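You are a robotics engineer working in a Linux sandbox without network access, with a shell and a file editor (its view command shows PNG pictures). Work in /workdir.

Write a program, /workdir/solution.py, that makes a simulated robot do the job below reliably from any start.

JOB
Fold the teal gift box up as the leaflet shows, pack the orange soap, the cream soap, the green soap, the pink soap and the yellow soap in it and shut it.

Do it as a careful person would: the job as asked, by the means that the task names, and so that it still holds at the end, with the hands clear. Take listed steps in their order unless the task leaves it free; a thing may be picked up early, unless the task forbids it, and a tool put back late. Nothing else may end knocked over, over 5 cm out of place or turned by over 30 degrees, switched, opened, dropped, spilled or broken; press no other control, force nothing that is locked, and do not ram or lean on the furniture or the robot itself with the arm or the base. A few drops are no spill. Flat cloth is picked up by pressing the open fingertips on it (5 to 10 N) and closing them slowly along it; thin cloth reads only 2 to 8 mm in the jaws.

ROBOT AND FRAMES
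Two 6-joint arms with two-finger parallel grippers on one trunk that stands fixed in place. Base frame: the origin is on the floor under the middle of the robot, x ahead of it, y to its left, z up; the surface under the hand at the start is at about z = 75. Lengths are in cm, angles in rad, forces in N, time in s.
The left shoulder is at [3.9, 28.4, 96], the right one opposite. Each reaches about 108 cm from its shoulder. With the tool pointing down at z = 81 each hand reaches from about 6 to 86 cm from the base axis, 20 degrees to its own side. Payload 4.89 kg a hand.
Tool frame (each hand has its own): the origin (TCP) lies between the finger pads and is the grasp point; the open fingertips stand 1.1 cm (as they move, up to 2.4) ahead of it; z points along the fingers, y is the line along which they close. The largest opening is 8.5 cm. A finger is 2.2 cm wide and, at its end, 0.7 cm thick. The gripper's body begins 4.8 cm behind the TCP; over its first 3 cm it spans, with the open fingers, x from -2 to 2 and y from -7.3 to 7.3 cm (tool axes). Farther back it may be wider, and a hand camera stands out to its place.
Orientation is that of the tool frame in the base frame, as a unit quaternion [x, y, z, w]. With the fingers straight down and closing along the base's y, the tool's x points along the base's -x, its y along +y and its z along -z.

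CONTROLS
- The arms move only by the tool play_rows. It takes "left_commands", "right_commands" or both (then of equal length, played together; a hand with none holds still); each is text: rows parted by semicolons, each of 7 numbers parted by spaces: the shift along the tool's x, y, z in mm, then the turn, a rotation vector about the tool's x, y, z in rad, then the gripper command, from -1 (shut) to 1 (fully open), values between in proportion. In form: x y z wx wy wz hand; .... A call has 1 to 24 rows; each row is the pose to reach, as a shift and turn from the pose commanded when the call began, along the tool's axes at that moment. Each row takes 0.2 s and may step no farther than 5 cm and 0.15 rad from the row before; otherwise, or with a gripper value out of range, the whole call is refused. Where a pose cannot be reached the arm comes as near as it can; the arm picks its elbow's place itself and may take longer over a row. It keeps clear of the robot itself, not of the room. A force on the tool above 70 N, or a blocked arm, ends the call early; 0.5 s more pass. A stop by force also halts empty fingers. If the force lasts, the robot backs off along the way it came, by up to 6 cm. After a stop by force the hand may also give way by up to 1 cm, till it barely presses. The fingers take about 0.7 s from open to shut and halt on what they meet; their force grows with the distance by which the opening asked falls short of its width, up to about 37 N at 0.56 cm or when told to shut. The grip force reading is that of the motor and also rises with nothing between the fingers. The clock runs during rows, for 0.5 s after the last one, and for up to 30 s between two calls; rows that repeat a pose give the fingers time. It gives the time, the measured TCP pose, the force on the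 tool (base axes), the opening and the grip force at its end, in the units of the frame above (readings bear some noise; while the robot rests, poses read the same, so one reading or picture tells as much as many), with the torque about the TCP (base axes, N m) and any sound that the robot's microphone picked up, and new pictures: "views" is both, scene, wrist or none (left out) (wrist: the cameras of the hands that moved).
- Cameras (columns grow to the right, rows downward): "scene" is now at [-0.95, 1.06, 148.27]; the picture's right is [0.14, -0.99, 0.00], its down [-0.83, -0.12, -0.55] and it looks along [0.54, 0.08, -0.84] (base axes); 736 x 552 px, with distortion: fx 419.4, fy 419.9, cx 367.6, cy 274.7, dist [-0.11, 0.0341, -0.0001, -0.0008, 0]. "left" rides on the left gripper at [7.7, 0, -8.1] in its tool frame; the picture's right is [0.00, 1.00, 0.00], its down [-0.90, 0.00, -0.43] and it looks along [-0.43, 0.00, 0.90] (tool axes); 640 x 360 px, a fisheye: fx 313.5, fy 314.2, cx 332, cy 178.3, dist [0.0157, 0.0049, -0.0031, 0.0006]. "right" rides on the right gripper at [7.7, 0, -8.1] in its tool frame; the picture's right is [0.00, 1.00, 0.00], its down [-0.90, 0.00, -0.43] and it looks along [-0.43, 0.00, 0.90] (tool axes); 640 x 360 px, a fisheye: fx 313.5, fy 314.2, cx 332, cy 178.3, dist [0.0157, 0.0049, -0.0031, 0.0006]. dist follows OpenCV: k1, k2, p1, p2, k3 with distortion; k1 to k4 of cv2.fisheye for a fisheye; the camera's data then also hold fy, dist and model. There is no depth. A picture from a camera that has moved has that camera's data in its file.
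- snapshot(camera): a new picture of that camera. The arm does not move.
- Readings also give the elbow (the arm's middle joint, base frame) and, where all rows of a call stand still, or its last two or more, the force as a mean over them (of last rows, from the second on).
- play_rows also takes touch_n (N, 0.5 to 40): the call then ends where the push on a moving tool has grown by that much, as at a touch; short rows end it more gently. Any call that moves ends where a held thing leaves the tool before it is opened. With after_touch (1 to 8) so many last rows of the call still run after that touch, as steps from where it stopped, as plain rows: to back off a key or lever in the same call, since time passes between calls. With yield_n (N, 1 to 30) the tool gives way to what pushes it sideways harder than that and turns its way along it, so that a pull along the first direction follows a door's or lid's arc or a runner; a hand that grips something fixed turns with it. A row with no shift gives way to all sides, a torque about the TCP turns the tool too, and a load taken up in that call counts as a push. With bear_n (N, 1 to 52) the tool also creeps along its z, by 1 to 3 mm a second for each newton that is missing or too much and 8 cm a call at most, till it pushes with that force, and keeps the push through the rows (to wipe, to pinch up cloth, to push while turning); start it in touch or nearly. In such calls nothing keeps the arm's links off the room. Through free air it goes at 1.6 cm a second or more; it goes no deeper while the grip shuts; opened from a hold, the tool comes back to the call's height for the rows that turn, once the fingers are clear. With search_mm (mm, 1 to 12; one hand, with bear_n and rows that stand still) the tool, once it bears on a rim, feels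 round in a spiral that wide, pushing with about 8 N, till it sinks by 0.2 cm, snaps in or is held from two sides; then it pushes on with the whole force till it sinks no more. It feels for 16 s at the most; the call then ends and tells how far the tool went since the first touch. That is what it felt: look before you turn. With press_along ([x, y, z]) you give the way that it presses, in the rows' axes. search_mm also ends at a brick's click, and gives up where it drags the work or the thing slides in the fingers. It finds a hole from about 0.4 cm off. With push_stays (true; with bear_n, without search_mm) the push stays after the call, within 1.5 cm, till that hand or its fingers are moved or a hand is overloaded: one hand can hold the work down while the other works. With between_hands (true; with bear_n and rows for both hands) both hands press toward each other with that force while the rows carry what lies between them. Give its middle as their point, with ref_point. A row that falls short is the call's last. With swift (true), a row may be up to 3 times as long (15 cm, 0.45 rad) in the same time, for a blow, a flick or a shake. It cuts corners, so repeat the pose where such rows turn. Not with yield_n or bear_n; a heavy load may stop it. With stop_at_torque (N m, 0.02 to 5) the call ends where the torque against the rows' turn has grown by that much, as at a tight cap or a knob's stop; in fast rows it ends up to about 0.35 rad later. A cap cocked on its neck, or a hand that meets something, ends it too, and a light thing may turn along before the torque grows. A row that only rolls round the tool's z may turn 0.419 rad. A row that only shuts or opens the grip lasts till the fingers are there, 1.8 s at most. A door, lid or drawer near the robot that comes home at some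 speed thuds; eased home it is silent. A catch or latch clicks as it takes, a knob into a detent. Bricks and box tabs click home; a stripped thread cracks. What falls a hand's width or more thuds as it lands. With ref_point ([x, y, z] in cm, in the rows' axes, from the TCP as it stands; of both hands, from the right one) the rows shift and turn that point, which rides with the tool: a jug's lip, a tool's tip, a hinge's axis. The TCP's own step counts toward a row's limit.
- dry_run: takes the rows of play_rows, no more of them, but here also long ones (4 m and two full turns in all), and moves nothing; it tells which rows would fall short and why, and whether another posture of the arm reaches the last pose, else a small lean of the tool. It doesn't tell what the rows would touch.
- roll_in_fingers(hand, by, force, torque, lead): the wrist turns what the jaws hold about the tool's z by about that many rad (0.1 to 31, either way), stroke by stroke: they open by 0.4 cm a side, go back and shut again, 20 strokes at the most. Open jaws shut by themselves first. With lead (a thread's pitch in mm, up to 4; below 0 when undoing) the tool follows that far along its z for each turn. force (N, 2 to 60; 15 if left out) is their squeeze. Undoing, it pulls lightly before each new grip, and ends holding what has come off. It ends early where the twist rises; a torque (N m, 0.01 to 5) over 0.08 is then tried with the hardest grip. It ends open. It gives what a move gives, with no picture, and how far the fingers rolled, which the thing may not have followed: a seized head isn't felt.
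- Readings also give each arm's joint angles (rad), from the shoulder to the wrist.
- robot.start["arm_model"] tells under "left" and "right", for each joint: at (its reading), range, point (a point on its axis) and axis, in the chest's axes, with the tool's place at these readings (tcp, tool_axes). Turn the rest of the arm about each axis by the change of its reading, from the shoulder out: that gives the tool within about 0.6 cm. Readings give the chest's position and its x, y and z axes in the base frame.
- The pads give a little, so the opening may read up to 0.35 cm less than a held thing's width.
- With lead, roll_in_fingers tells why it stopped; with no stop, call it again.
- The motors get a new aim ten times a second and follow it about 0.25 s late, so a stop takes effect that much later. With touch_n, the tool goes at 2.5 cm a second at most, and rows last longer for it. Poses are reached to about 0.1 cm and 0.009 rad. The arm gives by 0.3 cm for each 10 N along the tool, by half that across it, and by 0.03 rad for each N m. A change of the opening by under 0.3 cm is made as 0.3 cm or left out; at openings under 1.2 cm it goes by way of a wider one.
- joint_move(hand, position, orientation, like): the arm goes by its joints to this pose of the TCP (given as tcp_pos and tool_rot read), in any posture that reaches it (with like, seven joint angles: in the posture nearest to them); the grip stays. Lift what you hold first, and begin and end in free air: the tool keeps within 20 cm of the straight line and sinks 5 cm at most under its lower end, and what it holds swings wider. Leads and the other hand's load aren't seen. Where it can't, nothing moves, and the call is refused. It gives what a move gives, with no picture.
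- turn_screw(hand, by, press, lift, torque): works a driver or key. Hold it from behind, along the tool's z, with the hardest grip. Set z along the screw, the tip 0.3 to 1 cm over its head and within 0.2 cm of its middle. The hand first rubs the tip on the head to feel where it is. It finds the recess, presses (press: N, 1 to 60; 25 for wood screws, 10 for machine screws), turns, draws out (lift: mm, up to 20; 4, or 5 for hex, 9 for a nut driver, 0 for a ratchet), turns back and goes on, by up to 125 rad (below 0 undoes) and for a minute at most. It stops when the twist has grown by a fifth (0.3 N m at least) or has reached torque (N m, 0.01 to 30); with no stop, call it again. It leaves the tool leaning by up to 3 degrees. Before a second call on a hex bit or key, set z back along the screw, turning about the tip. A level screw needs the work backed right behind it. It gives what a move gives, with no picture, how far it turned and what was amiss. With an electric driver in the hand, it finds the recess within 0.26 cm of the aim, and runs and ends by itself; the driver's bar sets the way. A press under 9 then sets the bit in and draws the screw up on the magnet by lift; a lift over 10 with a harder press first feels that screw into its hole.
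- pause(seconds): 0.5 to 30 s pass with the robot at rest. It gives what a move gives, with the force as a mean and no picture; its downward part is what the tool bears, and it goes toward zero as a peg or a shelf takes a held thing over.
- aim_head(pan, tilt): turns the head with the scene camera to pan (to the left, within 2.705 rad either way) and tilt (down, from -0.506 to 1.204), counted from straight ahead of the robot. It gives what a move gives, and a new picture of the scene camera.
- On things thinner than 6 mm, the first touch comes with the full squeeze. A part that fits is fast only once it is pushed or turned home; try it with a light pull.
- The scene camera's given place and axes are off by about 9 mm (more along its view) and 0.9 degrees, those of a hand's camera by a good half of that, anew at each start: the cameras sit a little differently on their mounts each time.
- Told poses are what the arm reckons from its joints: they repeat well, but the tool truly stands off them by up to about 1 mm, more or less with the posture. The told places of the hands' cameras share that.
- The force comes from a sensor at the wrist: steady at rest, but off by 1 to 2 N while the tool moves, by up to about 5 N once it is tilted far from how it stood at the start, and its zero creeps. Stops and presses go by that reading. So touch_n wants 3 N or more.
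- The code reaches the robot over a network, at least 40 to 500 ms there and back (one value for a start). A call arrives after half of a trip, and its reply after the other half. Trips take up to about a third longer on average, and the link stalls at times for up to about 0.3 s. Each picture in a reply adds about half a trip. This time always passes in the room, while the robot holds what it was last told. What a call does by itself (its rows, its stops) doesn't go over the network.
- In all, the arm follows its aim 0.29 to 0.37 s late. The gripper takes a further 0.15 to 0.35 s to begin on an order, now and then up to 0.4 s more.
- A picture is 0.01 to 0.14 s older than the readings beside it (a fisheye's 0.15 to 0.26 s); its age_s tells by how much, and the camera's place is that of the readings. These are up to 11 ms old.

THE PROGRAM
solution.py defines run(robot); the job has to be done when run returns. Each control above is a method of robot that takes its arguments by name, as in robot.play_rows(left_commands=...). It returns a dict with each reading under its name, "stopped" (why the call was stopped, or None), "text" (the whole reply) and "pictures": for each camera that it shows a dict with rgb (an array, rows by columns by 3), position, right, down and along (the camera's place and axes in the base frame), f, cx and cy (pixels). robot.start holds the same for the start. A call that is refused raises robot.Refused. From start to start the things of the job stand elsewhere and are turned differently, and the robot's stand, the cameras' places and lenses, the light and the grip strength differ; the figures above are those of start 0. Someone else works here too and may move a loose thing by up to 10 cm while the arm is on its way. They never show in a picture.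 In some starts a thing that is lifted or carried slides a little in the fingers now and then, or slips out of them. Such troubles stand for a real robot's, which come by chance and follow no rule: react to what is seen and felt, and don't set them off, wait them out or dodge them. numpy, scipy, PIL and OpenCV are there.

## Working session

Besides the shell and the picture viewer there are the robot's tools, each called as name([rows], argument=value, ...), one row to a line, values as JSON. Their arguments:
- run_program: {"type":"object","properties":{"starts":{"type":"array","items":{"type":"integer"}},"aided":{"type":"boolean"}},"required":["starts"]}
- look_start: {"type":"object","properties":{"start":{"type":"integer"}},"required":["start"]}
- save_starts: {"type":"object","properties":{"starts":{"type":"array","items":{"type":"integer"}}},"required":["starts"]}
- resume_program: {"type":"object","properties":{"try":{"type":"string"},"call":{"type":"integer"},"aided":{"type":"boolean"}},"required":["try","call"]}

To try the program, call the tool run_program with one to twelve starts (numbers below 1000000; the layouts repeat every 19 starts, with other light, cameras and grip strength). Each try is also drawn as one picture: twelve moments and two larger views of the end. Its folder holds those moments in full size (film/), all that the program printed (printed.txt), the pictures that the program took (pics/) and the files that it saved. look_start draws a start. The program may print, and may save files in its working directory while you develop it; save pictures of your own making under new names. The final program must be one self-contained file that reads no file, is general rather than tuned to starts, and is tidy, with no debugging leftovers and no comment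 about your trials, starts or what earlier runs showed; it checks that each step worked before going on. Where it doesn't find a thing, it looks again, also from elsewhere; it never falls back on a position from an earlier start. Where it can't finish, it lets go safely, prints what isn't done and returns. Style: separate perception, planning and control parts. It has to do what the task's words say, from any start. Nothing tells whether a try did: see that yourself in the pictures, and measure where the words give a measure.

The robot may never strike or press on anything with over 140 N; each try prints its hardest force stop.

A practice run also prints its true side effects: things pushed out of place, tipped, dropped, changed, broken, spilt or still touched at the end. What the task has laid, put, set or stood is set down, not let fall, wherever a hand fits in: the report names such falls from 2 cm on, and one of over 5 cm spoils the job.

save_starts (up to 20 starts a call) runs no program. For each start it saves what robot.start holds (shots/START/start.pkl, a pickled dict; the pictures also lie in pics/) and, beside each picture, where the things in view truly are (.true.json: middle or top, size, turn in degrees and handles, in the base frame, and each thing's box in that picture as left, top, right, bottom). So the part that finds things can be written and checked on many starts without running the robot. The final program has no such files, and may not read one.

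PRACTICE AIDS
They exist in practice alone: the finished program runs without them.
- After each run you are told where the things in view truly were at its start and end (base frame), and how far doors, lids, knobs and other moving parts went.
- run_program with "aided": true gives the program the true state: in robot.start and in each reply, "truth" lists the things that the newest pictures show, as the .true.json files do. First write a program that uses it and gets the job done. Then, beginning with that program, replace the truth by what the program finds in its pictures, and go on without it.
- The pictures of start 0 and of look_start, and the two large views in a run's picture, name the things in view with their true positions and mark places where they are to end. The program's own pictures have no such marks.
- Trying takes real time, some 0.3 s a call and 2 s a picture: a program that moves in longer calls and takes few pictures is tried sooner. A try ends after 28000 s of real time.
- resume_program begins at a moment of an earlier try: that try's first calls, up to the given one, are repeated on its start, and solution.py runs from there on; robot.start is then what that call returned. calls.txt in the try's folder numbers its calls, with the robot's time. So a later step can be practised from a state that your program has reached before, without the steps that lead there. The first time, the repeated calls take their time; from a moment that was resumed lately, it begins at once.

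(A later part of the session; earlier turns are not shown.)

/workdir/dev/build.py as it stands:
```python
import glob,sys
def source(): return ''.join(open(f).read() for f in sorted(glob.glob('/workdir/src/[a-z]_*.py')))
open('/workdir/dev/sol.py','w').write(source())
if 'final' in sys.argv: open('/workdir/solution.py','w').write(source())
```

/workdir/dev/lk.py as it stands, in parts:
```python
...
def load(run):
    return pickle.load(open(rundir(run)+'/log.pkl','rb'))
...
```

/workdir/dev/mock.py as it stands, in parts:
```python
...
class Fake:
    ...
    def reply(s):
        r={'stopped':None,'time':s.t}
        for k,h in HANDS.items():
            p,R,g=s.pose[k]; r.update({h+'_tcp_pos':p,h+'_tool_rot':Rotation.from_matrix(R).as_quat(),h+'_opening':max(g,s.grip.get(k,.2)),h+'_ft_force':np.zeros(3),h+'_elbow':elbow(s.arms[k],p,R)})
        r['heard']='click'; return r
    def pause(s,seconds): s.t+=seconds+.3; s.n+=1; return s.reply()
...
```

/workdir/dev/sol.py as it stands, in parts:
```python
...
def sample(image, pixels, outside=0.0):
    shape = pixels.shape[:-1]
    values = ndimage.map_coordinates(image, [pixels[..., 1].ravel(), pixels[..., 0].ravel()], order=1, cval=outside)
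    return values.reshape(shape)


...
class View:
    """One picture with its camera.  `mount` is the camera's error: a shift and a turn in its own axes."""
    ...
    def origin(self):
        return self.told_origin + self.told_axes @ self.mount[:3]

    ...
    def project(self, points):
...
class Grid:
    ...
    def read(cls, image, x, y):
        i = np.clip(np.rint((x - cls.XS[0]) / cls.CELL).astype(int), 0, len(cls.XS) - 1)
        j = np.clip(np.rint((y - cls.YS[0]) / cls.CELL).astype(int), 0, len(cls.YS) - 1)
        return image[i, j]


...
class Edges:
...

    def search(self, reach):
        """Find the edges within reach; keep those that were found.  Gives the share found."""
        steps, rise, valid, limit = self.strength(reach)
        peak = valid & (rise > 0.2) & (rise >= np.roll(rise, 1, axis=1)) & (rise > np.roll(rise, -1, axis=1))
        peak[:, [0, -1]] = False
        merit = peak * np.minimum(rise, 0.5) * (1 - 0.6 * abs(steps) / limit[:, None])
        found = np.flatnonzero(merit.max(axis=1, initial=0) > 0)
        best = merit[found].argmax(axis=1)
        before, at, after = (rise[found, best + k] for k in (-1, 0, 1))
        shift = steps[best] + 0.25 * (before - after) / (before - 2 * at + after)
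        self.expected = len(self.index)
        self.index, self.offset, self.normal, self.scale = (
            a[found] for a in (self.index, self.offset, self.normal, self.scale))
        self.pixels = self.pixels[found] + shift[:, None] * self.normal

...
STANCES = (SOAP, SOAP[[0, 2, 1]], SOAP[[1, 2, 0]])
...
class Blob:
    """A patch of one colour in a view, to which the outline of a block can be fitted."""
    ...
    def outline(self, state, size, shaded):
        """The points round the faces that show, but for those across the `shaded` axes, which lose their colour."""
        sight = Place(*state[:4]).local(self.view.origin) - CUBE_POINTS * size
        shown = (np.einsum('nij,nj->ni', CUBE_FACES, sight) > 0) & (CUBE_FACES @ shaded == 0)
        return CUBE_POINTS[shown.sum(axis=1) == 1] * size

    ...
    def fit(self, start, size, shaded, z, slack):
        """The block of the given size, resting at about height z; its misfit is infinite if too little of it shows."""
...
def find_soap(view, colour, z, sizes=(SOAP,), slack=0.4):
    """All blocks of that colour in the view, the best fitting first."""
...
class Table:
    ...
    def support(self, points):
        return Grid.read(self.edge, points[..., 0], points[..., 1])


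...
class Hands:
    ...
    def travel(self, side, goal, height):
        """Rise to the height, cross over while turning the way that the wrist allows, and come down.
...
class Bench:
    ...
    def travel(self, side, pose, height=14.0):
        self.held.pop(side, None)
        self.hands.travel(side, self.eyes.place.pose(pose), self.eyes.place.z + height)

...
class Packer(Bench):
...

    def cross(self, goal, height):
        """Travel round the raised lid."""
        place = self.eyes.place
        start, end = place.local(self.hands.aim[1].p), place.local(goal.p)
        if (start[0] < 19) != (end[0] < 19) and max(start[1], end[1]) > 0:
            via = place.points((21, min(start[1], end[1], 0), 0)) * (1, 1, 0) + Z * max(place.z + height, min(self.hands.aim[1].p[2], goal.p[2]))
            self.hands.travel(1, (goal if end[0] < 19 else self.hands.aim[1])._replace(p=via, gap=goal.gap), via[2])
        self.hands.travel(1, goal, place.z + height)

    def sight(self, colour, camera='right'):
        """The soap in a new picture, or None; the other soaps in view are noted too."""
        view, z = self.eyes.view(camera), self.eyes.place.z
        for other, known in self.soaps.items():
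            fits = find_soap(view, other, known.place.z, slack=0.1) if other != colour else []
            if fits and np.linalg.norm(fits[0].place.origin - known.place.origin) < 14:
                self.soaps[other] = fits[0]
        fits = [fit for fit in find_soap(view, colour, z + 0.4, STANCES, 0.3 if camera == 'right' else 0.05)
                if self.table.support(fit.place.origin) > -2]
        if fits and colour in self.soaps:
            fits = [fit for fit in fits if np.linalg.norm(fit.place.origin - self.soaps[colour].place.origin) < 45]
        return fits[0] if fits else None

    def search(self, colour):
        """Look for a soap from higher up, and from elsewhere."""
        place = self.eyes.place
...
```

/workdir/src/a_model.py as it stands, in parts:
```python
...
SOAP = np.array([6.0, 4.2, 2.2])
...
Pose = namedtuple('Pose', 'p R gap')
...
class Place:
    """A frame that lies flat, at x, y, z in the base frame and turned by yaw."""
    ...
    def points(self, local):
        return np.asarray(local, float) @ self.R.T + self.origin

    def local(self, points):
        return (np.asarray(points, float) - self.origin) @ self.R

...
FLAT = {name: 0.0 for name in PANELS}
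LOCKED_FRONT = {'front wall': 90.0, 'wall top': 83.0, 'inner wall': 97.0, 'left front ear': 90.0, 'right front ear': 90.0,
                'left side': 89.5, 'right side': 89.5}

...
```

```bash
cd /workdir; python3 - <<'E'
p='src/f_job.py'; s=open(p).read()
a=s.index('    def cross(self'); b=s.index('    def search(self')
s=s[:a]+'''    def cross(self, goal, height):
        """Travel round the raised lid."""
        place, now = self.eyes.place, self.hands.aim[1]
        start, end = place.local(now.p), place.local(goal.p)
        if (start[0] < 19) != (end[0] < 19) and max(start[1], end[1]) > 0:
            via = place.points((21, min(start[1], end[1], 0), max(height, min(start[2], end[2]))))
            self.hands.travel(1, Pose(via, (goal if end[0] < 19 else now).R, goal.gap), via[2])
        self.hands.travel(1, goal, place.z + height)

    def sight(self, colour, camera='right'):
        """The soap in a new picture, or None; other soaps that are seen to have moved are noted too."""
        def off(fit, other):
            return np.linalg.norm(fit.place.origin - self.soaps[other].place.origin) if other in self.soaps else 0.0

        view = self.eyes.view(camera)
        for other in [other for other in self.soaps if other != colour and other not in self.packed]:
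            fits = find_soap(view, other, self.soaps[other].place.z, slack=0.1)
            if fits and fits[0].misfit < 0.12 and 2.5 < min(off(fit, other) for fit in fits) and off(fits[0], other) < 14:
                self.soaps[other] = fits[0]
        fits = find_soap(view, colour, self.eyes.place.z + 0.5, STANCES, 0.3 if camera == 'right' else 0.05)
        fits = [fit for fit in fits if self.table.support(fit.place.origin) > -2 and off(fit, colour) < 45]
        return min(fits, key=lambda fit: fit.misfit + 0.008 * min(off(fit, colour), 20), default=None)

'''+s[b:]
open(p,'w').write(s)
p='src/a_model.py'; s=open(p).read()
s=s.replace('''LOCKED_FRONT = {'front wall': 90.0, 'wall top': 83.0, 'inner wall': 97.0, 'left front ear': 90.0, 'right front ear': 90.0,
                'left side': 89.5, 'right side': 89.5}''','''LOCKED_FRONT = {'front wall': 90.0, 'wall top': 83.0, 'inner wall': 97.0, 'left side': 89.5, 'right side': 89.5,
                'left front ear': 90.0, 'right front ear': 90.0}''')
open(p,'w').write(s)
p='dev/mock.py'; s=open(p).read()
s=s.replace("r['heard']='click'","r['heard']='click, click'")
open(p,'w').write(s)
E
cd dev; python3 build.py; python3 - <<'E'
from vis import *
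import sol
S=pickle.load(open('/tmp/soapset.pkl','rb')); out=[]
for k,(pic,mount,so) in list(S.items())[::2]:
    v=View('right',pic,mount); t=so.get('cream')
    if not t: continue
    P=Place(*t['centre'][:2],t['yaw'],t['centre'][2]-1.1)
    for f in find_soap(v,'cream',P.z,slack=.3):
        if np.linalg.norm(f.place.origin-P.origin)<2:
            b=Blob.__new__(Blob); b.view=v
            out.append(np.median(sample(v.contrast,v.project(f.place.points(b.outline([*f.place.origin[:2],f.place.yaw,f.place.z],SOAP,0*Z))))))
print(np.round(sorted(out),2))
E
(python3 mock.py 0 2 4 6 8 10 12 14 16 18 > /tmp/m0 2>&1 & python3 mock.py 1 3 5 7 9 11 13 15 17 > /tmp/m1 2>&1; wait; cat /tmp/m0 /tmp/m1 | cut -c1-220)
```

```text
[0.05 0.22 0.23 0.26 0.28 0.3  0.37 0.39 0.4  0.4  0.44 0.45 0.47 0.5
 0.54 0.55 0.56 0.57 0.58 0.59 0.65 0.65 0.65 0.67 0.69 0.69 0.71 0.72
 0.73 0.75]
The box is folded, packed and shut.
0 t 884 calls 325 pics 73 worker 1 fold_sides:slide(-1,)(43 19 -100) roll_front:slide(1,)(51 13 -90) raise_back:slide(1,)(34 13 -95) fold_wings:slide(1,)(36 18 -90) fold_flap:slide(1,)(34 13 -95) pack_soaps:slide(1,)(45 
    card right -0.1 travel<raise_back lid row 5/15
    card right -0.1 travel<shut lid row 2/5
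The box is folded, packed and shut.
2 t 967 calls 357 pics 81 worker 1 fold_sides:drag()(39 37 -124) fold_sides:drag()(36 37 -124) fold_sides:slide(-1,)(61 21 -75) fold_ears:slide(1,)(33 39 -110) fold_ears:slide(1,)(51 19 -70) roll_front:slide(-1,)(54 15 -
    things right -2.6 travel<park<survey 
    things right -3.1 travel<hold<hold_floor<fold_side<fold_sides 
    arms -2.6 travel<slide<make_room<fold_ears 13 7 row 14/14
    arms -2.1 travel<hold<hold_floor<fold_ears 15 7 row 12/16
    arms -2.7 hold<hold_floor<fold_ears 15 7 row 3/4
    arms -2.9 press<hold<hold_floor<fold_ears 15 7 row 6/6
    arms -6.6 travel<fold_ear<fold_ears 17 9 row 1/5
    arms -10.2 fold_ear<fold_ears 15 9 row 7/19
    things right -1.5 fold_ear<fold_ears 
    arms -2.7 slide<make_room<fold_ears 13 7 row 1/6
    things right -1.2 slide<make_room<fold_ears 
    things right -1.5 hold<hold_floor<fold_ears 
    things right -1.5 press<hold<hold_floor<fold_ears 
    things left -1.3 fold_ear<fold_ears 
    things right -1.5 travel<clear_hand<slide<make_room<roll_front 
    things right -3.2 travel<roll_front 
    things right -2.4 roll_front 
    arms -2.2 roll_front 10 9 row 7/24
    arms -1.6 lock_front<roll_front 10 9 row 1/3
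    things right -2.4 lock_front<roll_front 
    things right -2.1 travel<clear_hand<slide<make_room<raise_back 
    things right -1.1 travel<raise_back 
    things right -2.4 raise_back 
    reach right -3.2 raise_back roll 43
    reach right -2.0 travel<raise_back roll 43
    card right -0.1 travel<raise_back lid row 5/15
    things right -2.8 travel<clear_hand<slide<make_room<fold_wings 
    things right -3.2 travel<fold_wings 
    reach right -1.5 fold<fold_flap roll 44
    things right -1.8 fold<fold_flap 
    reach left -1.8 stand_on_wall<stand_lid roll -41
    things right -0.2 travel<stand_lid 
    card right 0.2 travel<cross<approach<pack<pack_soaps right side row 8/8
    card right -0.1 travel<cross<put<pack<pack_soaps right wing row 3/14
    things left -2.8 tuck_wings<shut 
    things left -1.7 at_corners<tuck_wings<shut 
    things right -3.2 at_corners<tuck_wings<shut 
    reach left -1.7 tuck_flap<shut roll -52
    reach left -0.8 stand_on_wall<tuck_flap<shut roll -50
    card right -0.1 travel<shut lid row 2/5
The box is folded, packed and shut.
4 t 941 calls 343 pics 78 worker 1 fold_sides:drag()(37 19 -92) fold_sides:slide(-1,)(37 48 -90) fold_ears:slide(1,)(37 46 -95) fold_ears:slide(1,)(42 19 -110) roll_front:slide(-1,)(52 7 -90) raise_back:slide(-1,)(39 25 
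    things right -4.4 travel<park<survey 
    things right -1.8 travel<hold<hold_floor<fold_side<fold_sides 
    arms -6.1 travel<fold_ear<fold_ears 17 10 row 1/5
    arms -5.9 fold_ear<fold_ears 15 10 row 11/19
    things right -0.9 travel<clear_hand<slide<make_room<raise_back 
    things right -0.2 travel<raise_back 
    reach right -0.6 raise_back roll 46
    card right -0.1 travel<raise_back lid row 5/15
    card right -0.1 travel<shut lid row 2/5
The box is folded, packed and shut.
6 t 905 calls 337 pics 78 worker -1 fold_sides:drag()(43 30 -105) fold_sides:slide(-1,)(63 24 -75) fold_ears:slide(1,)(33 39 -110) fold_ears:slide(1,)(40 30 -110) roll_front:slide(-1,)(54 21 -90) raise_back:slide(-1,)(43
    things right -3.1 travel<hold<hold_floor<fold_side<fold_sides 
    arms -2.6 travel<slide<make_room<fold_ears 13 7 row 14/14
    arms -1.9 travel<hold_floor<fold_ears 15 7 row 2/3
    arms -2.3 travel<hold<hold_floor<fold_ears 15 7 row 9/16
    arms -2.7 hold<hold_floor<fold_ears 15 7 row 3/4
    arms -2.9 press<hold<hold_floor<fold_ears 15 7 row 6/6
    arms -6.6 travel<fold_ear<fold_ears 17 9 row 1/5
    arms -10.2 fold_ear<fold_ears 15 9 row 7/19
    arms -2.7 slide<make_room<fold_ears 13 7 row 1/6
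    things right -0.4 travel<clear_hand<slide<make_room<raise_back 
    things right -0.9 travel<hold<raise_back 
    things left -1.0 lift_edge<open_flap<raise_back 
    things left -0.6 raise_back 
    things left -0.6 press<raise_back 
    card left -0.1 travel<raise_back lid row 5/15
    things left -0.8 travel<raise_back 
    things left -0.8 travel<slide<make_room<fold_wings 
    things left -0.9 travel<fold_flap 
    things left -0.2 fold<fold_flap 
    arms -3.6 travel<stand_lid 23 9 row 14/14
    arms -2.9 stand_lid 23 9 row 1/24
    things left -2.7 tuck_wings<shut 
    card right -0.1 travel<shut lid row 2/5
The box is folded, packed and shut.
8 t 914 calls 338 pics 78 worker -1 fold_sides:drag()(35 31 -116) fold_sides:slide(-1,)(63 22 -80) fold_ears:slide(1,)(46 36 -110) fold_ears:slide(1,)(58 16 -70) roll_front:slide(-1,)(55 18 -110) raise_back:slide(-1,)(43
    things right -3.3 travel<park<survey 
    things right -3.7 travel<hold<hold_floor<fold_side<fold_sides 
    things right -1.3 travel<clear_hand<slide<make_room<roll_front 
    things right -3.3 travel<roll_front 
    arms -1.9 travel<hold<roll_front 10 9 row 10/20
    arms -2.4 roll_front 10 9 row 7/24
    arms -1.8 lock_front<roll_front 10 9 row 1/3
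    things right -1.4 travel<clear_hand<slide<make_room<raise_back 
    things right -2.2 travel<hold<raise_back 
    things right -1.1 hold<raise_back 
    things right -1.3 press<hold<raise_back 
    things left -1.4 raise_back 
    things left -1.5 press<raise_back 
    card left -0.1 travel<raise_back lid row 5/15
    things left -0.6 travel<raise_back 
    things right -1.3 travel<raise_back 
    things left -0.6 travel<slide<make_room<fold_wings 
    arms -4.1 travel<stand_lid 21 10 row 14/14
    arms -3.6 stand_lid 21 10 row 1/24
    reach right -2.2 pick<pack<pack_soaps roll 16
    reach right -0.7 set_down<put<pack<pack_soaps roll -74
    things left -0.8 tuck_wings<shut 
    things right -2.1 at_corners<tuck_wings<shut 
    card right -0.1 travel<shut lid row 2/5
The box is folded, packed and shut.
10 t 919 calls 337 pics 78 worker -1 fold_sides:drag()(38 22 -99) fold_sides:slide(1,)(39 22 -110) fold_ears:slide(1,)(39 -9 -110) roll_front:slide(-1,)(51 15 -75) raise_back:slide(1,)(34 21 -110) fold_wings:slide(1,)(36
    reach left -0.9 fold_ear<fold_ears roll -132
    things left -1.0 travel<fold_ear<fold_ears 
    things left -2.3 fold_ear<fold_ears 
    things right -0.8 slide<make_room<fold_ears 
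    things left -1.1 hold<hold_floor<fold_ears 
    things left -1.3 press<hold<hold_floor<fold_ears 
    reach right -0.9 fold_ear<fold_ears roll 53
    things right -4.3 fold_ear<fold_ears 
    things right -3.4 travel<fold_ear<fold_ears 
    things right -0.6 travel<clear_hand<slide<make_room<roll_front 
    things left -1.2 travel<slide<make_room<roll_front 
    things left -0.8 slide<make_room<roll_front 
    things right -1.2 travel<roll_front 
    things right -5.8 roll_front 
    things right -4.8 lock_front<roll_front 
    things right -1.7 travel<slide<make_room<raise_back 
    things right -4.4 slide<make_room<raise_back 
    card left -0.1 travel<raise_back lid row 3/15
    things right -1.7 slide<make_room<fold_wings 
    things right -3.0 hold<hold_lid<fold_wings 
    things right -3.0 press<hold<hold_lid<fold_wings 
    things left -0.4 lift_edge<fold<fold_wings 
    things right -2.5 release_lid<fold_wings 
    things left -0.1 travel<hold<hold_lid<fold_wings 
    things left -0.1 hold<hold_lid<fold_wings 
    things left -0.7 press<hold<hold_lid<fold_wings 
    things right -4.0 fold<fold_wings 
    things right -1.4 travel<fold<fold_wings 
    things left -0.7 release_lid<fold_wings 
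    things left -0.7 travel<release_lid<fold_wings 
    things left -2.9 travel<fold_flap 
    things right -3.5 hold<hold_lid<fold_flap 
    things right -3.9 press<hold<hold_lid<fold_flap 
    things left -0.5 travel<fold<fold_flap 
    things left -0.5 fold<fold_flap 
    arms -1.7 fold<fold_flap 10 9 row 14/14
    things right -3.9 release_lid<fold_flap 
    things right -3.0 travel<release_lid<fold_flap 
    arms -5.7 travel<stand_lid 19 10 row 14/14
    arms -2.6 stand_on_wall<stand_lid 19 10 row 1/4
    things left -1.2 travel<stand_lid 
    things left -1.4 stand_lid 
    arms -5.4 stand_lid 19 10 row 1/24
    card right 0.9 travel<cross<approach<pack<pack_soaps lid row 13/13
    reach right -0.9 pick<pack<pack_soaps roll 16
    reach right -3.7 tuck_wings<shut roll -44
    things left -2.7 tuck_wings<shut 
    things left -0.9 at_corners<tuck_wings<shut 
    reach left -1.1 tuck_wings<shut roll -70
    reach left -3.2 tuck_flap<shut roll -67
    reach left -2.4 stand_on_wall<tuck_flap<shut roll -64
    card right -0.1 travel<shut lid row 2/5
The box is folded, packed and shut.
12 t 939 calls 347 pics 80 worker -1 fold_sides:drag()(39 31 -109) fold_sides:slide(-1,)(39 37 -110) fold_ears:slide(1,)(36 36 -80) fold_ears:slide(1,)(42 34 -110) roll_front:slide(-1,)(52 19 -90) raise_back:slide(-1,)(4
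    things right -2.1 travel<park<survey 
    things right -3.1 travel<hold<hold_floor<fold_side<fold_sides 
    things right -1.5 fold_ear<fold_ears 
    things right -2.5 roll_front 
    things right -2.4 lock_front<roll_front 
    things right -0.1 travel<clear_hand<slide<make_room<raise_back 
    things right -1.7 hold<raise_back 
    things right -2.4 press<hold<raise_back 
    card left -0.1 travel<raise_back lid row 5/15
    things right -2.4 travel<raise_back 
    things right -1.7 travel<clear_hand<slide<make_room<fold_wings 
    things right -3.4 travel<fold_wings 
    things right -1.4 hold<hold_lid<fold_flap 
    things right -1.4 press<hold<hold_lid<fold_flap 
    things right -1.1 release_lid<fold_flap 
    things right -0.7 travel<release_lid<fold_flap 
    arms -4.1 travel<stand_lid 21 10 row 14/14
    arms -3.6 stand_lid 21 10 row 1/24
    reach right -5.2 pick<pack<pack_soaps roll -73
    arms -2.6 pick<pack<pack_soaps 2 9 row 5/5
    reach right -0.8 set_down<put<pack<pack_soaps roll -75
    reach right -2.7 travel<cross<put<pack<pack_soaps roll -73
    reach right -1.6 tuck_wings<shut roll -46
    card right -0.1 travel<shut lid row 2/5
The box is folded, packed and shut.
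14 t 951 calls 347 pics 80 worker 1 fold_sides:drag()(37 18 -79) fold_sides:slide(-1,)(36 24 -110) fold_ears:slide(1,)(33 28 -110) fold_ears:slide(1,)(34 7 -110) roll_front:slide(-1,)(51 12 -90) raise_back:slide(-1,)(40 
    things right -2.1 travel<park<survey 
    things right -2.4 travel<hold<hold_floor<fold_side<fold_sides 
    things right -0.9 hold<hold_floor<fold_side<fold_sides 
    things right -0.9 press<hold<hold_floor<fold_side<fold_sides 
    reach left -0.9 fold<fold_side<fold_sides roll -27
    things right -0.4 travel<clear_hand<slide<make_room<fold_sides 
    arms -2.8 fold_ear<fold_ears 15 9 row 9/19
    arms -2.5 travel<fold_ear<fold_ears 19 9 row 2/5
    things right -0.7 travel<clear_hand<slide<make_room<roll_front 
    things right -2.2 travel<roll_front 
    things right -0.1 travel<clear_hand<slide<make_room<raise_back 
    reach right -1.0 raise_back roll 47
    card right -0.1 travel<raise_back lid row 5/15
    things right -0.2 travel<clear_hand<slide<make_room<fold_wings 
    things right -0.3 travel<fold_wings 
    reach right -4.9 pick<pack<pack_soaps roll -75
    reach right -2.7 travel<cross<put<pack<pack_soaps roll -75
    arms -2.1 pick<pack<pack_soaps 2 9 row 5/5
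    things left -1.7 tuck_wings<shut 
    things right -0.8 at_corners<tuck_wings<shut 
    card right -0.1 travel<shut lid row 2/5
The box is folded, packed and shut.
16 t 929 calls 344 pics 80 worker -1 fold_sides:drag()(33 28 -91) fold_sides:slide(-1,)(33 33 -105) fold_ears:slide(1,)(27 49 -85) fold_ears:slide(1,)(39 36 -110) roll_front:slide(-1,)(51 18 -90) raise_back:slide(1,)(25 
    things right -5.2 travel<park<survey 
    things right -2.3 travel<hold<hold_floor<fold_side<fold_sides 
    arms -2.6 slide<make_room<fold_ears 15 10 row 14/17
    arms -1.6 travel<slide<make_room<fold_ears 13 7 row 14/14
    arms -2.3 travel<hold_floor<fold_ears 13 7 row 2/3
    arms -7.3 travel<hold<hold_floor<fold_ears 15 7 row 12/13
    arms -7.3 hold<hold_floor<fold_ears 15 7 row 1/4
    arms -6.5 press<hold<hold_floor<fold_ears 15 7 row 1/6
    arms -10.2 travel<fold_ear<fold_ears 19 9 row 3/5
    arms -10.1 fold_ear<fold_ears 15 9 row 9/19
    things left -1.1 fold_ear<fold_ears 
    things right -4.0 roll_front 
    things right -3.9 lock_front<roll_front 
    things right -4.4 slide<make_room<raise_back 
    things left -2.0 raise_back 
    card left -0.1 travel<raise_back lid row 3/15
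    arms -1.8 travel<slide<make_room<fold_flap 13 7 row 8/8
    arms -1.9 slide<make_room<fold_flap 13 7 row 1/6
    things right -1.8 hold<hold_lid<fold_flap 
    things right -2.1 press<hold<hold_lid<fold_flap 
    things left -0.1 travel<fold<fold_flap 
    things left -1.9 fold<fold_flap 
    things right -2.1 release_lid<fold_flap 
    things right -1.6 travel<release_lid<fold_flap 
    arms -4.0 travel<stand_lid 17 9 row 14/14
    arms -2.9 stand_on_wall<stand_lid 17 9 row 1/4
    things left -1.6 travel<stand_lid 
    arms -4.0 stand_lid 17 9 row 1/24
    card right 0.4 travel<cross<approach<pack<pack_soaps right side row 7/7
    things left -3.2 tuck_wings<shut 
    things left -0.9 at_corners<tuck_wings<shut 
    reach left -1.2 tuck_flap<shut roll -66
    card right -0.1 travel<shut lid row 2/5
The box is folded, packed and shut.
18 t 941 calls 346 pics 80 worker -1 fold_sides:drag()(29 15 -92) fold_sides:slide(1,)(31 27 -110) fold_ears:slide(1,)(36 9 -85) fold_ears:slide(1,)(28 33 -105) roll_front:slide(-1,)(48 18 -80) raise_back:slide(1,)(25 24
    things right -1.0 travel<hold_floor<fold_side<fold_sides 
    things right -1.1 lift_edge<fold<fold_side<fold_sides 
    things right -2.8 fold<fold_side<fold_sides 
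    things right -3.0 slide<make_room<fold_sides 
    things right -2.5 slide<make_room<fold_ears 
    things right -2.6 travel<slide<make_room<fold_ears 
    things right -0.2 travel<hold<hold_floor<fold_ears 
    things right -2.4 hold<hold_floor<fold_ears 
    things right -2.6 press<hold<hold_floor<fold_ears 
    reach left -2.7 fold_ear<fold_ears roll -76
    reach left -1.2 hold<hold_floor<fold_ears roll -144
    reach left -1.4 press<hold<hold_floor<fold_ears roll -143
    reach right -2.5 fold_ear<fold_ears roll 4
    arms -8.4 fold_ear<fold_ears 15 9 row 11/19
    arms -8.7 travel<fold_ear<fold_ears 17 9 row 1/5
    things right -2.8 fold_ear<fold_ears 
    reach left -1.4 travel<slide<make_room<roll_front roll -143
    reach left -1.4 slide<make_room<roll_front roll -50
    things right -4.2 roll_front 
    things right -3.4 lock_front<roll_front 
< truncated lines 272-288 >
...id<fold_flap 
    arms -3.8 travel<stand_lid 17 9 row 14/14
    arms -2.3 stand_on_wall<stand_lid 17 9 row 1/4
    things left -4.5 travel<stand_lid 
    things left -1.4 stand_lid 
    arms -3.8 stand_lid 17 9 row 1/24
    reach right -4.2 pick<pack<pack_soaps roll -76
    reach right -2.2 travel<cross<put<pack<pack_soaps roll -76
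    reach right -0.8 set_down<put<pack<pack_soaps roll -80
    card right -0.1 travel<cross<approach<pack<pack_soaps right wing row 14/14
    card right -0.1 travel<cross<put<pack<pack_soaps right wing row 2/14
    arms -5.8 travel<shut 15 7 row 4/5
    reach right -1.0 tuck_wings<shut roll -52
    things left -4.2 tuck_wings<shut 
    things left -2.3 at_corners<tuck_wings<shut 
    arms -2.8 tuck_wings<shut 13 7 row 11/12
    reach left -1.0 tuck_wings<shut roll -92
    reach left -3.3 tuck_flap<shut roll -88
    arms -3.6 tuck_flap<shut 13 7 row 10/10
    reach left -2.7 stand_on_wall<tuck_flap<shut roll -85
    arms -2.1 stand_on_wall<tuck_flap<shut 13 7 row 1/4
    card right -0.1 travel<shut lid row 2/5
The box is folded, packed and shut.
1 t 838 calls 307 pics 69 worker -1 fold_sides:slide(1,)(52 6 -80) raise_back:slide(1,)(40 0 -85) fold_wings:slide(1,)(39 7 -90) pack_soaps:slide(1,)(46 12 -100) w4 w6 w4 w6 w4
    card left -0.1 travel<raise_back lid row 3/15
    card right -0.1 travel<shut lid row 2/5
The box is folded, packed and shut.
3 t 975 calls 358 pics 80 worker -1 fold_sides:drag()(26 8 -82) fold_sides:slide(1,)(34 24 -95) fold_ears:slide(-1,)(31 3 -70) fold_ears:slide(-1,)(33 33 -110) roll_front:slide(-1,)(49 15 -80) raise_back:slide(-1,)(27 19
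    things right -4.9 travel<park<survey 
    things right -2.2 travel<clear_hand<slide<make_room<fold_ears 
    things right -1.5 travel<hold_floor<fold_ears 
    arms -6.3 fold_ear<fold_ears 15 9 row 9/19
    arms -5.2 travel<fold_ear<fold_ears 17 9 row 1/5
    things right -0.3 roll_front 
    things right -0.3 travel<clear_hand<slide<make_room<raise_back 
    reach left -1.8 slide<make_room<raise_back roll -9
    card left -0.1 travel<raise_back lid row 3/15
    arms -2.7 travel<slide<make_room<fold_wings 13 7 row 2/5
    arms -3.3 travel<fold_wings 10 9 row 3/8
    arms -6.7 travel<slide<make_room<fold_flap 13 7 row 8/8
    arms -6.9 slide<make_room<fold_flap 13 7 row 1/6
    things right -1.3 hold<hold_lid<fold_flap 
    things right -1.7 press<hold<hold_lid<fold_flap 
    things right -1.7 release_lid<fold_flap 
    things right -1.3 travel<release_lid<fold_flap 
    arms -2.3 travel<stand_lid 19 9 row 14/14
    arms -2.1 stand_lid 19 9 row 1/24
    arms -4.5 travel<cross<approach<pack<pack_soaps 13 7 row 6/7
    arms -3.7 travel<cross<put<pack<pack_soaps 13 7 row 8/9
    arms -2.6 tuck_wings<shut 13 7 row 11/12
    reach right -3.0 tuck_wings<shut roll -53
    things left -1.4 tuck_wings<shut 
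    arms -3.0 at_corners<tuck_wings<shut 17 9 row 1/19
    arms -3.2 tuck_flap<shut 13 7 row 10/10
    reach left -1.7 tuck_flap<shut roll -92
    reach left -1.1 stand_on_wall<tuck_flap<shut roll -88
    arms -1.6 stand_on_wall<tuck_flap<shut 13 7 row 1/4
    arms -4.7 travel<shut 15 7 row 4/5
    card right -0.1 travel<shut lid row 2/5
The box is folded, packed and shut.
5 t 890 calls 328 pics 76 worker -1 fold_sides:drag()(43 22 -8) fold_sides:slide(1,)(40 39 -110) roll_front:slide(-1,)(55 21 -90) raise_back:slide(-1,)(40 28 -105) fold_wings:slide(1,)(40 30 -85) fold_wings:slide(1,)(39 
    things right -2.7 travel<park<survey 
    things right -4.1 travel<hold_floor<fold_side<fold_sides 
    arms -2.8 fold_ear<fold_ears 17 9 row 6/19
    arms -2.6 travel<fold_ear<fold_ears 19 10 row 2/5
    card left -0.1 travel<raise_back lid row 3/15
    arms -1.7 travel<fold_wings 10 9 row 4/8
    arms -3.6 travel<stand_lid 23 9 row 14/14
    arms -3.1 stand_lid 21 10 row 1/24
    card right 0.2 travel<cross<approach<pack<pack_soaps front wall row 14/14
    reach right -10.7 pick<pack<pack_soaps roll -81
    arms -4.7 pick<pack<pack_soaps 0 9 row 5/6
    reach right -7.2 travel<cross<put<pack<pack_soaps roll -81
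    arms -5.0 travel<cross<put<pack<pack_soaps 1 9 row 1/7
    reach right -0.7 tuck_wings<shut roll -46
    card right -0.1 travel<shut lid row 2/5
The box is folded, packed and shut.
7 t 953 calls 349 pics 80 worker -1 fold_sides:drag()(35 0 -81) fold_sides:slide(-1,)(34 1 -90) fold_ears:slide(1,)(33 16 -110) fold_ears:slide(1,)(36 1 -90) roll_front:slide(-1,)(48 -3 -70) raise_back:slide(-1,)(30 9 -1
    things right -0.5 travel<hold<hold_floor<fold_side<fold_sides 
    things right -0.2 roll_front 
    card left -0.1 travel<raise_back lid row 3/15
    arms -6.7 slide<make_room<fold_wings 6 9 row 6/24
    arms -2.6 travel<slide<make_room<fold_wings 10 9 row 4/5
    arms -10.4 travel<fold_wings 9 9 row 7/8
    arms -10.6 travel<hold<hold_lid<fold_wings 9 9 row 2/18
    arms -5.3 travel<slide<make_room<fold_flap 13 7 row 8/8
    arms -5.4 slide<make_room<fold_flap 13 7 row 1/6
    things left -0.2 travel<fold_flap 
    reach right -3.6 pick<pack<pack_soaps roll -75
    arms -5.9 travel<cross<approach<pack<pack_soaps 2 9 row 10/11
    arms -4.8 pick<pack<pack_soaps 1 9 row 4/5
    arms -4.7 travel<cross<put<pack<pack_soaps 2 9 row 1/11
    card right -0.1 travel<cross<approach<pack<pack_soaps left wing row 11/11
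    card right 0.2 travel<cross<put<pack<pack_soaps left wing row 2/9
    card right -0.1 travel<shut lid row 2/5
The box is folded, packed and shut.
9 t 934 calls 346 pics 80 worker 1 fold_sides:drag()(31 24 -92) fold_sides:slide(-1,)(63 15 -80) fold_ears:slide(1,)(30 31 -100) fold_ears:slide(1,)(39 24 -105) roll_front:slide(-1,)(49 16 -90) raise_back:slide(-1,)(42 2
    things right -3.7 travel<hold<hold_floor<fold_side<fold_sides 
    things right -1.5 hold<hold_floor<fold_side<fold_sides 
    things right -1.5 press<hold<hold_floor<fold_side<fold_sides 
    reach left -1.1 lift_edge<fold<fold_side<fold_sides roll -31
    reach left -0.8 fold<fold_side<fold_sides roll -39
    things right -1.0 travel<clear_hand<slide<make_room<fold_sides 
    things left -0.3 slide<make_room<fold_sides 
    reach left -0.8 hold<hold_floor<fold_ears roll -136
    reach left -0.9 press<hold<hold_floor<fold_ears roll -135
    arms -5.3 fold_ear<fold_ears 15 9 row 11/19
    arms -5.4 travel<fold_ear<fold_ears 17 9 row 1/5
    things right -2.2 fold_ear<fold_ears 
    reach left -0.9 travel<clear_hand<slide<make_room<fold_ears roll -135
    things right -1.3 hold<hold_floor<fold_ears 
    things right -1.3 press<hold<hold_floor<fold_ears 
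    reach left -2.2 fold_ear<fold_ears roll -130
    things left -0.5 travel<fold_ear<fold_ears 
    things left -3.0 fold_ear<fold_ears 
    things right -0.6 travel<clear_hand<slide<make_room<roll_front 
    things right -0.6 travel<clear_hand<slide<make_room<raise_back 
    things right -0.2 travel<raise_back 
    reach right -1.5 raise_back roll 48
    reach right -1.0 travel<raise_back roll 48
    things right -2.3 raise_back 
    card right -0.1 travel<raise_back lid row 5/15
    things left -0.7 travel<raise_back 
    things left -0.7 travel<slide<make_room<fold_wings 
    reach left -2.8 slide<make_room<fold_wings roll 17
    reach left -1.2 travel<slide<make_room<fold_wings roll 17
    things right -0.2 travel<clear_hand<slide<make_room<fold_wings 
    things right -1.7 travel<fold_wings 
    card right 1.0 travel<cross<approach<pack<pack_soaps right side row 8/8
    things left -4.2 tuck_wings<shut 
    things left -2.2 at_corners<tuck_wings<shut 
    things right -2.9 at_corners<tuck_wings<shut 
    reach left -1.3 tuck_flap<shut roll -32
    card right -0.1 travel<shut lid row 2/5
The box is folded, packed and shut.
11 t 921 calls 344 pics 80 worker -1 fold_sides:drag()(40 34 -63) fold_sides:slide(-1,)(36 37 -110) fold_ears:slide(1,)(37 40 -80) fold_ears:slide(1,)(42 36 -110) roll_front:slide(-1,)(60 24 -95) raise_back:slide(-1,)(40
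    things right -3.7 travel<hold<hold_floor<fold_side<fold_sides 
    arms -1.8 roll_front 10 9 row 7/24
    things right -1.0 travel<clear_hand<slide<make_room<raise_back 
    things right -2.2 hold<raise_back 
    things right -2.4 press<hold<raise_back 
    things left -2.6 raise_back 
    card left -0.1 travel<raise_back lid row 3/15
    things right -2.4 travel<raise_back 
    things left -0.8 travel<fold_flap 
    things right -2.0 hold<hold_lid<fold_flap 
    things right -2.0 press<hold<hold_lid<fold_flap 
    things left -0.8 travel<fold<fold_flap 
    things left -2.6 fold<fold_flap 
    things right -2.0 release_lid<fold_flap 
    things right -1.5 travel<release_lid<fold_flap 
    things left -1.5 travel<stand_lid 
    arms -4.0 travel<stand_lid 21 10 row 14/14
    things left -0.9 stand_lid 
    arms -3.6 stand_lid 21 10 row 1/24
    reach right -0.8 set_down<put<pack<pack_soaps roll -77
    reach right -2.3 tuck_wings<shut roll -49
    card right -0.1 travel<shut lid row 2/5
The box is folded, packed and shut.
13 t 913 calls 342 pics 80 worker -1 fold_sides:drag()(38 22 -104) fold_sides:slide(1,)(34 27 -95) fold_ears:slide(1,)(39 16 -110) fold_ears:slide(1,)(34 36 -110) roll_front:slide(-1,)(51 18 -90) raise_back:slide(-1,)(40
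    arms -5.0 travel<fold_ear<fold_ears 19 9 row 2/5
    arms -7.1 fold_ear<fold_ears 15 9 row 8/19
    things left -0.6 raise_back 
    things left -0.6 press<raise_back 
    card left -0.1 travel<raise_back lid row 5/15
    things left -1.1 travel<raise_back 
    things left -1.1 travel<slide<make_room<fold_wings 
    things right -0.6 slide<make_room<fold_wings 
    things right -0.5 fold<fold_wings 
    things left -0.5 travel<fold_flap 
    arms -3.6 travel<stand_lid 23 9 row 14/14
    arms -3.1 stand_lid 21 10 row 1/24
    card right 0.7 travel<cross<approach<pack<pack_soaps left side row 7/7
    reach right -6.9 pick<pack<pack_soaps roll -77
    reach right -3.7 travel<cross<put<pack<pack_soaps roll -77
    arms -3.8 pick<pack<pack_soaps 2 9 row 5/5
    arms -2.4 travel<cross<put<pack<pack_soaps 2 9 row 1/5
    reach right -2.3 tuck_wings<shut roll -40
    things left -4.2 tuck_wings<shut 
    things left -1.7 at_corners<tuck_wings<shut 
    reach left -0.9 tuck_flap<shut roll -47
    card right -0.1 travel<shut lid row 2/5
The box is folded, packed and shut.
15 t 916 calls 340 pics 78 worker -1 fold_sides:drag()(36 25 -104) fold_ears:slide(-1,)(40 25 -110) fold_ears:slide(1,)(31 39 -105) roll_front:slide(-1,)(51 18 -90) raise_back:slide(-1,)(28 24 -90) fold_wings:slide(1,)(3
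    things right -1.7 travel<hold_floor<fold_side<fold_sides 
    things right -0.6 hold<hold_floor<fold_ears 
    things right -0.6 press<hold<hold_floor<fold_ears 
    things left -1.0 fold_ear<fold_ears 
    things right -0.4 travel<slide<make_room<fold_ears 
    arms -3.3 travel<slide<make_room<fold_ears 13 7 row 2/5
    arms -2.6 travel<hold_floor<fold_ears 13 7 row 1/3
    arms -2.6 travel<hold<hold_floor<fold_ears 15 7 row 10/16
    arms -2.8 hold<hold_floor<fold_ears 15 7 row 3/4
    arms -2.8 press<hold<hold_floor<fold_ears 15 7 row 6/6
    arms -8.4 travel<fold_ear<fold_ears 17 9 row 1/5
    arms -10.3 fold_ear<fold_ears 15 9 row 9/19
    things right -0.6 fold_ear<fold_ears 
    things right -5.3 roll_front 
    things right -4.7 lock_front<roll_front 
    reach left -3.1 slide<make_room<raise_back roll -16
    reach left -1.5 travel<slide<make_room<raise_back roll -16
    things left -2.6 raise_back 
    card left -0.1 travel<raise_back lid row 5/15
    arms -3.9 travel<fold_wings 10 9 row 3/8
    things right -0.4 fold<fold_wings 
    things right -3.1 hold<hold_lid<fold_flap 
    things right -3.1 press<hold<hold_lid<fold_flap 
    things left -2.6 fold<fold_flap 
    things right -3.1 release_lid<fold_flap 
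    things right -2.5 travel<release_lid<fold_flap 
    arms -4.4 travel<stand_lid 19 9 row 14/14
    arms -1.9 stand_on_wall<stand_lid 19 9 row 1/4
    things left -1.1 travel<stand_lid 
    things left -0.6 stand_lid 
    arms -4.3 stand_lid 19 9 row 1/24
    reach right -1.1 pick<pack<pack_soaps roll -69
    card right 0.5 travel<cross<approach<pack<pack_soaps right side row 7/7
    arms -2.7 travel<shut 15 7 row 4/5
    reach right -2.2 tuck_wings<shut roll -50
    things left -1.4 tuck_wings<shut 
    reach left -1.3 tuck_flap<shut roll -78
    reach left -0.6 stand_on_wall<tuck_flap<shut roll -75
    card right -0.1 travel<shut lid row 2/5
The box is folded, packed and shut.
17 t 931 calls 345 pics 80 worker -1 fold_sides:drag()(28 14 -92) fold_sides:slide(1,)(31 30 -110) fold_ears:slide(1,)(40 33 -110) fold_ears:slide(1,)(31 40 -110) roll_front:slide(-1,)(49 18 -90) raise_back:slide(-1,)(43
    things right -3.8 travel<park<survey 
    things right -2.2 travel<hold_floor<fold_side<fold_sides 
    things right -1.3 lift_edge<fold<fold_side<fold_sides 
    things right -1.8 fold<fold_side<fold_sides 
    things right -1.7 slide<make_room<fold_sides 
    things left -0.5 fold_ear<fold_ears 
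    arms -4.0 travel<slide<make_room<fold_ears 13 7 row 2/5
    arms -3.8 travel<hold_floor<fold_ears 15 7 row 2/3
    arms -4.6 travel<hold<hold_floor<fold_ears 15 7 row 10/16
    arms -5.0 hold<hold_floor<fold_ears 15 7 row 3/4
    arms -5.2 press<hold<hold_floor<fold_ears 15 7 row 6/6
    arms -7.7 travel<fold_ear<fold_ears 19 9 row 3/5
    arms -11.8 fold_ear<fold_ears 15 9 row 7/19
    things right -0.6 fold_ear<fold_ears 
    things right -0.8 lift_edge<raise_front<roll_front 
    things right -3.9 roll_front 
    things right -3.8 lock_front<roll_front 
    things right -1.4 travel<clear_hand<slide<make_room<raise_back 
    things right -2.2 travel<hold<raise_back 
    things right -2.0 hold<raise_back 
    things right -2.5 press<hold<raise_back 
    things left -3.0 lift_edge<open_flap<raise_back 
    things left -3.5 raise_back 
    things left -2.0 press<raise_back 
    things left -4.1 travel<raise_back 
    card left -0.1 travel<raise_back lid row 5/15
    things right -2.5 travel<raise_back 
    things left -3.1 travel<clear_hand<slide<make_room<fold_wings 
    things right -1.7 slide<make_room<fold_wings 
    things right -1.7 slide<make_room<fold_flap 
    things left -2.0 travel<fold_flap 
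    things right -0.9 hold<hold_lid<fold_flap 
    things right -1.3 press<hold<hold_lid<fold_flap 
    things left -1.7 fold<fold_flap 
    arms -1.8 fold<fold_flap 10 9 row 14/14
    things right -1.3 release_lid<fold_flap 
    things right -0.8 travel<release_lid<fold_flap 
    arms -4.7 travel<stand_lid 21 10 row 14/14
    things left -0.6 stand_lid 
    arms -4.2 stand_lid 21 10 row 1/24
    reach right -7.7 pick<pack<pack_soaps roll -78
    reach right -4.0 travel<cross<put<pack<pack_soaps roll -78
    reach right -0.8 set_down<put<pack<pack_soaps roll -80
    arms -4.5 pick<pack<pack_soaps 1 9 row 4/5
    arms -2.9 travel<cross<put<pack<pack_soaps 2 9 row 1/5
    reach right -1.4 tuck_wings<shut roll -48
    things left -1.0 tuck_wings<shut 
    reach left -0.9 tuck_flap<shut roll -69
    card right -0.1 travel<shut lid row 2/5
```

```bash
cd /workdir/dev; python3 t2.py 2>&1 | cut -c1-160 | head -20
```

```text
0 o 0.2/-1/0.08 c 0.4/1/0.07 g 0.2/-2/0.12 p 0.3/-0/0.10 y 0.3/0/0.09 t 1.7
1 o 0.1/1/0.08 c 0.1/-0/0.12 g 0.1/1/0.12 p 0.2/-1/0.11 y 0.3/-0/0.11 t 1.7
2 o 0.5/0/0.11 c 0.4/-0/0.12 g 0.4/-2/0.12 p 0.5/-0/0.10 y 0.7/-3/0.10 t 1.2
3 o 0.4/1/0.08 c 1.0/-1/0.13 g 0.6/2/0.06 p 0.9/2/0.07 y 0.3/4/0.07 t 1.2
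4 o 0.4/2/0.09 c 0.8/-1/0.10 g 0.3/1/0.12 p 0.7/1/0.08 y 0.6/1/0.10 t 1.2
5 o 0.4/0/0.10 c 0.3/-1/0.09 g 0.2/2/0.12 p 0.2/-3/0.07 y 0.5/-3/0.09 t 1.5
6 o 0.1/-1/0.08 c 0.2/-0/0.10 g 0.2/-2/0.07 p 0.2/1/0.08 y 0.3/-1/0.06 t 1.4
7 o 0.3/-0/0.06 c 0.8/3/0.16 g 0.4/2/0.12 p 0.5/2/0.10 y 0.4/0/0.14 t 1.5
8 o 0.2/-2/0.05 c 0.7/-2/0.09 g 0.7/-2/0.06 p 0.4/-2/0.09 y 0.3/-1/0.12 t 1.9
9 o 0.1/-1/0.09 c 0.2/1/0.09 g 0.2/-0/0.08 p 0.1/0/0.07 y 0.2/1/0.09 t 1.5
10 o 0.4/-1/0.10 c 0.5/-2/0.12 g 0.5/2/0.13 p 0.4/-1/0.11 y 0.5/0/0.11 t 1.3
11 o 0.7/1/0.13 c 0.4/1/0.13 g 0.4/2/0.16 p 0.5/1/0.07 y 0.8/-1/0.11 t 1.3
12 o 0.4/-0/0.12 c 0.4/1/0.10 g 0.5/1/0.12 p 0.4/-1/0.14 y 0.6/-2/0.17 t 1.3
13 o 0.3/-1/0.09 c 0.2/1/0.06 g 0.2/2/0.12 p 0.4/-2/0.08 y 0.4/-0/0.07 t 1.4
14 o 0.5/1/0.11 c 0.7/0/0.08 g 0.6/-0/0.10 p 0.6/1/0.07 y 0.8/1/0.08 t 1.4
15 o 0.4/0/0.06 c 0.3/-1/0.12 g 0.3/-2/0.13 p 0.3/-1/0.08 y 0.6/-0/0.10 t 1.3
16 o 0.3/1/0.07 c 0.3/3/0.11 g 0.1/-1/0.14 p 0.2/1/0.11 y 0.4/-0/0.13 t 1.5
17 o 0.3/-3/0.10 c 0.3/-2/0.15 g 0.3/-2/0.07 p 0.2/-1/0.13 y 0.3/-3/0.10 t 1.3
18 o 0.6/2/0.08 c 0.2/-1/0.09 g 0.5/1/0.06 p 0.2/-0/0.08 y 0.4/1/0.11 t 1.1
{'base': array([  5.99, -41.99,  96.  ]), 'upper': np.float64(42.4989319257975), 'fore': np.float64(39.20806131332742), 'link': np.float64(9.996705377513612), '
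```

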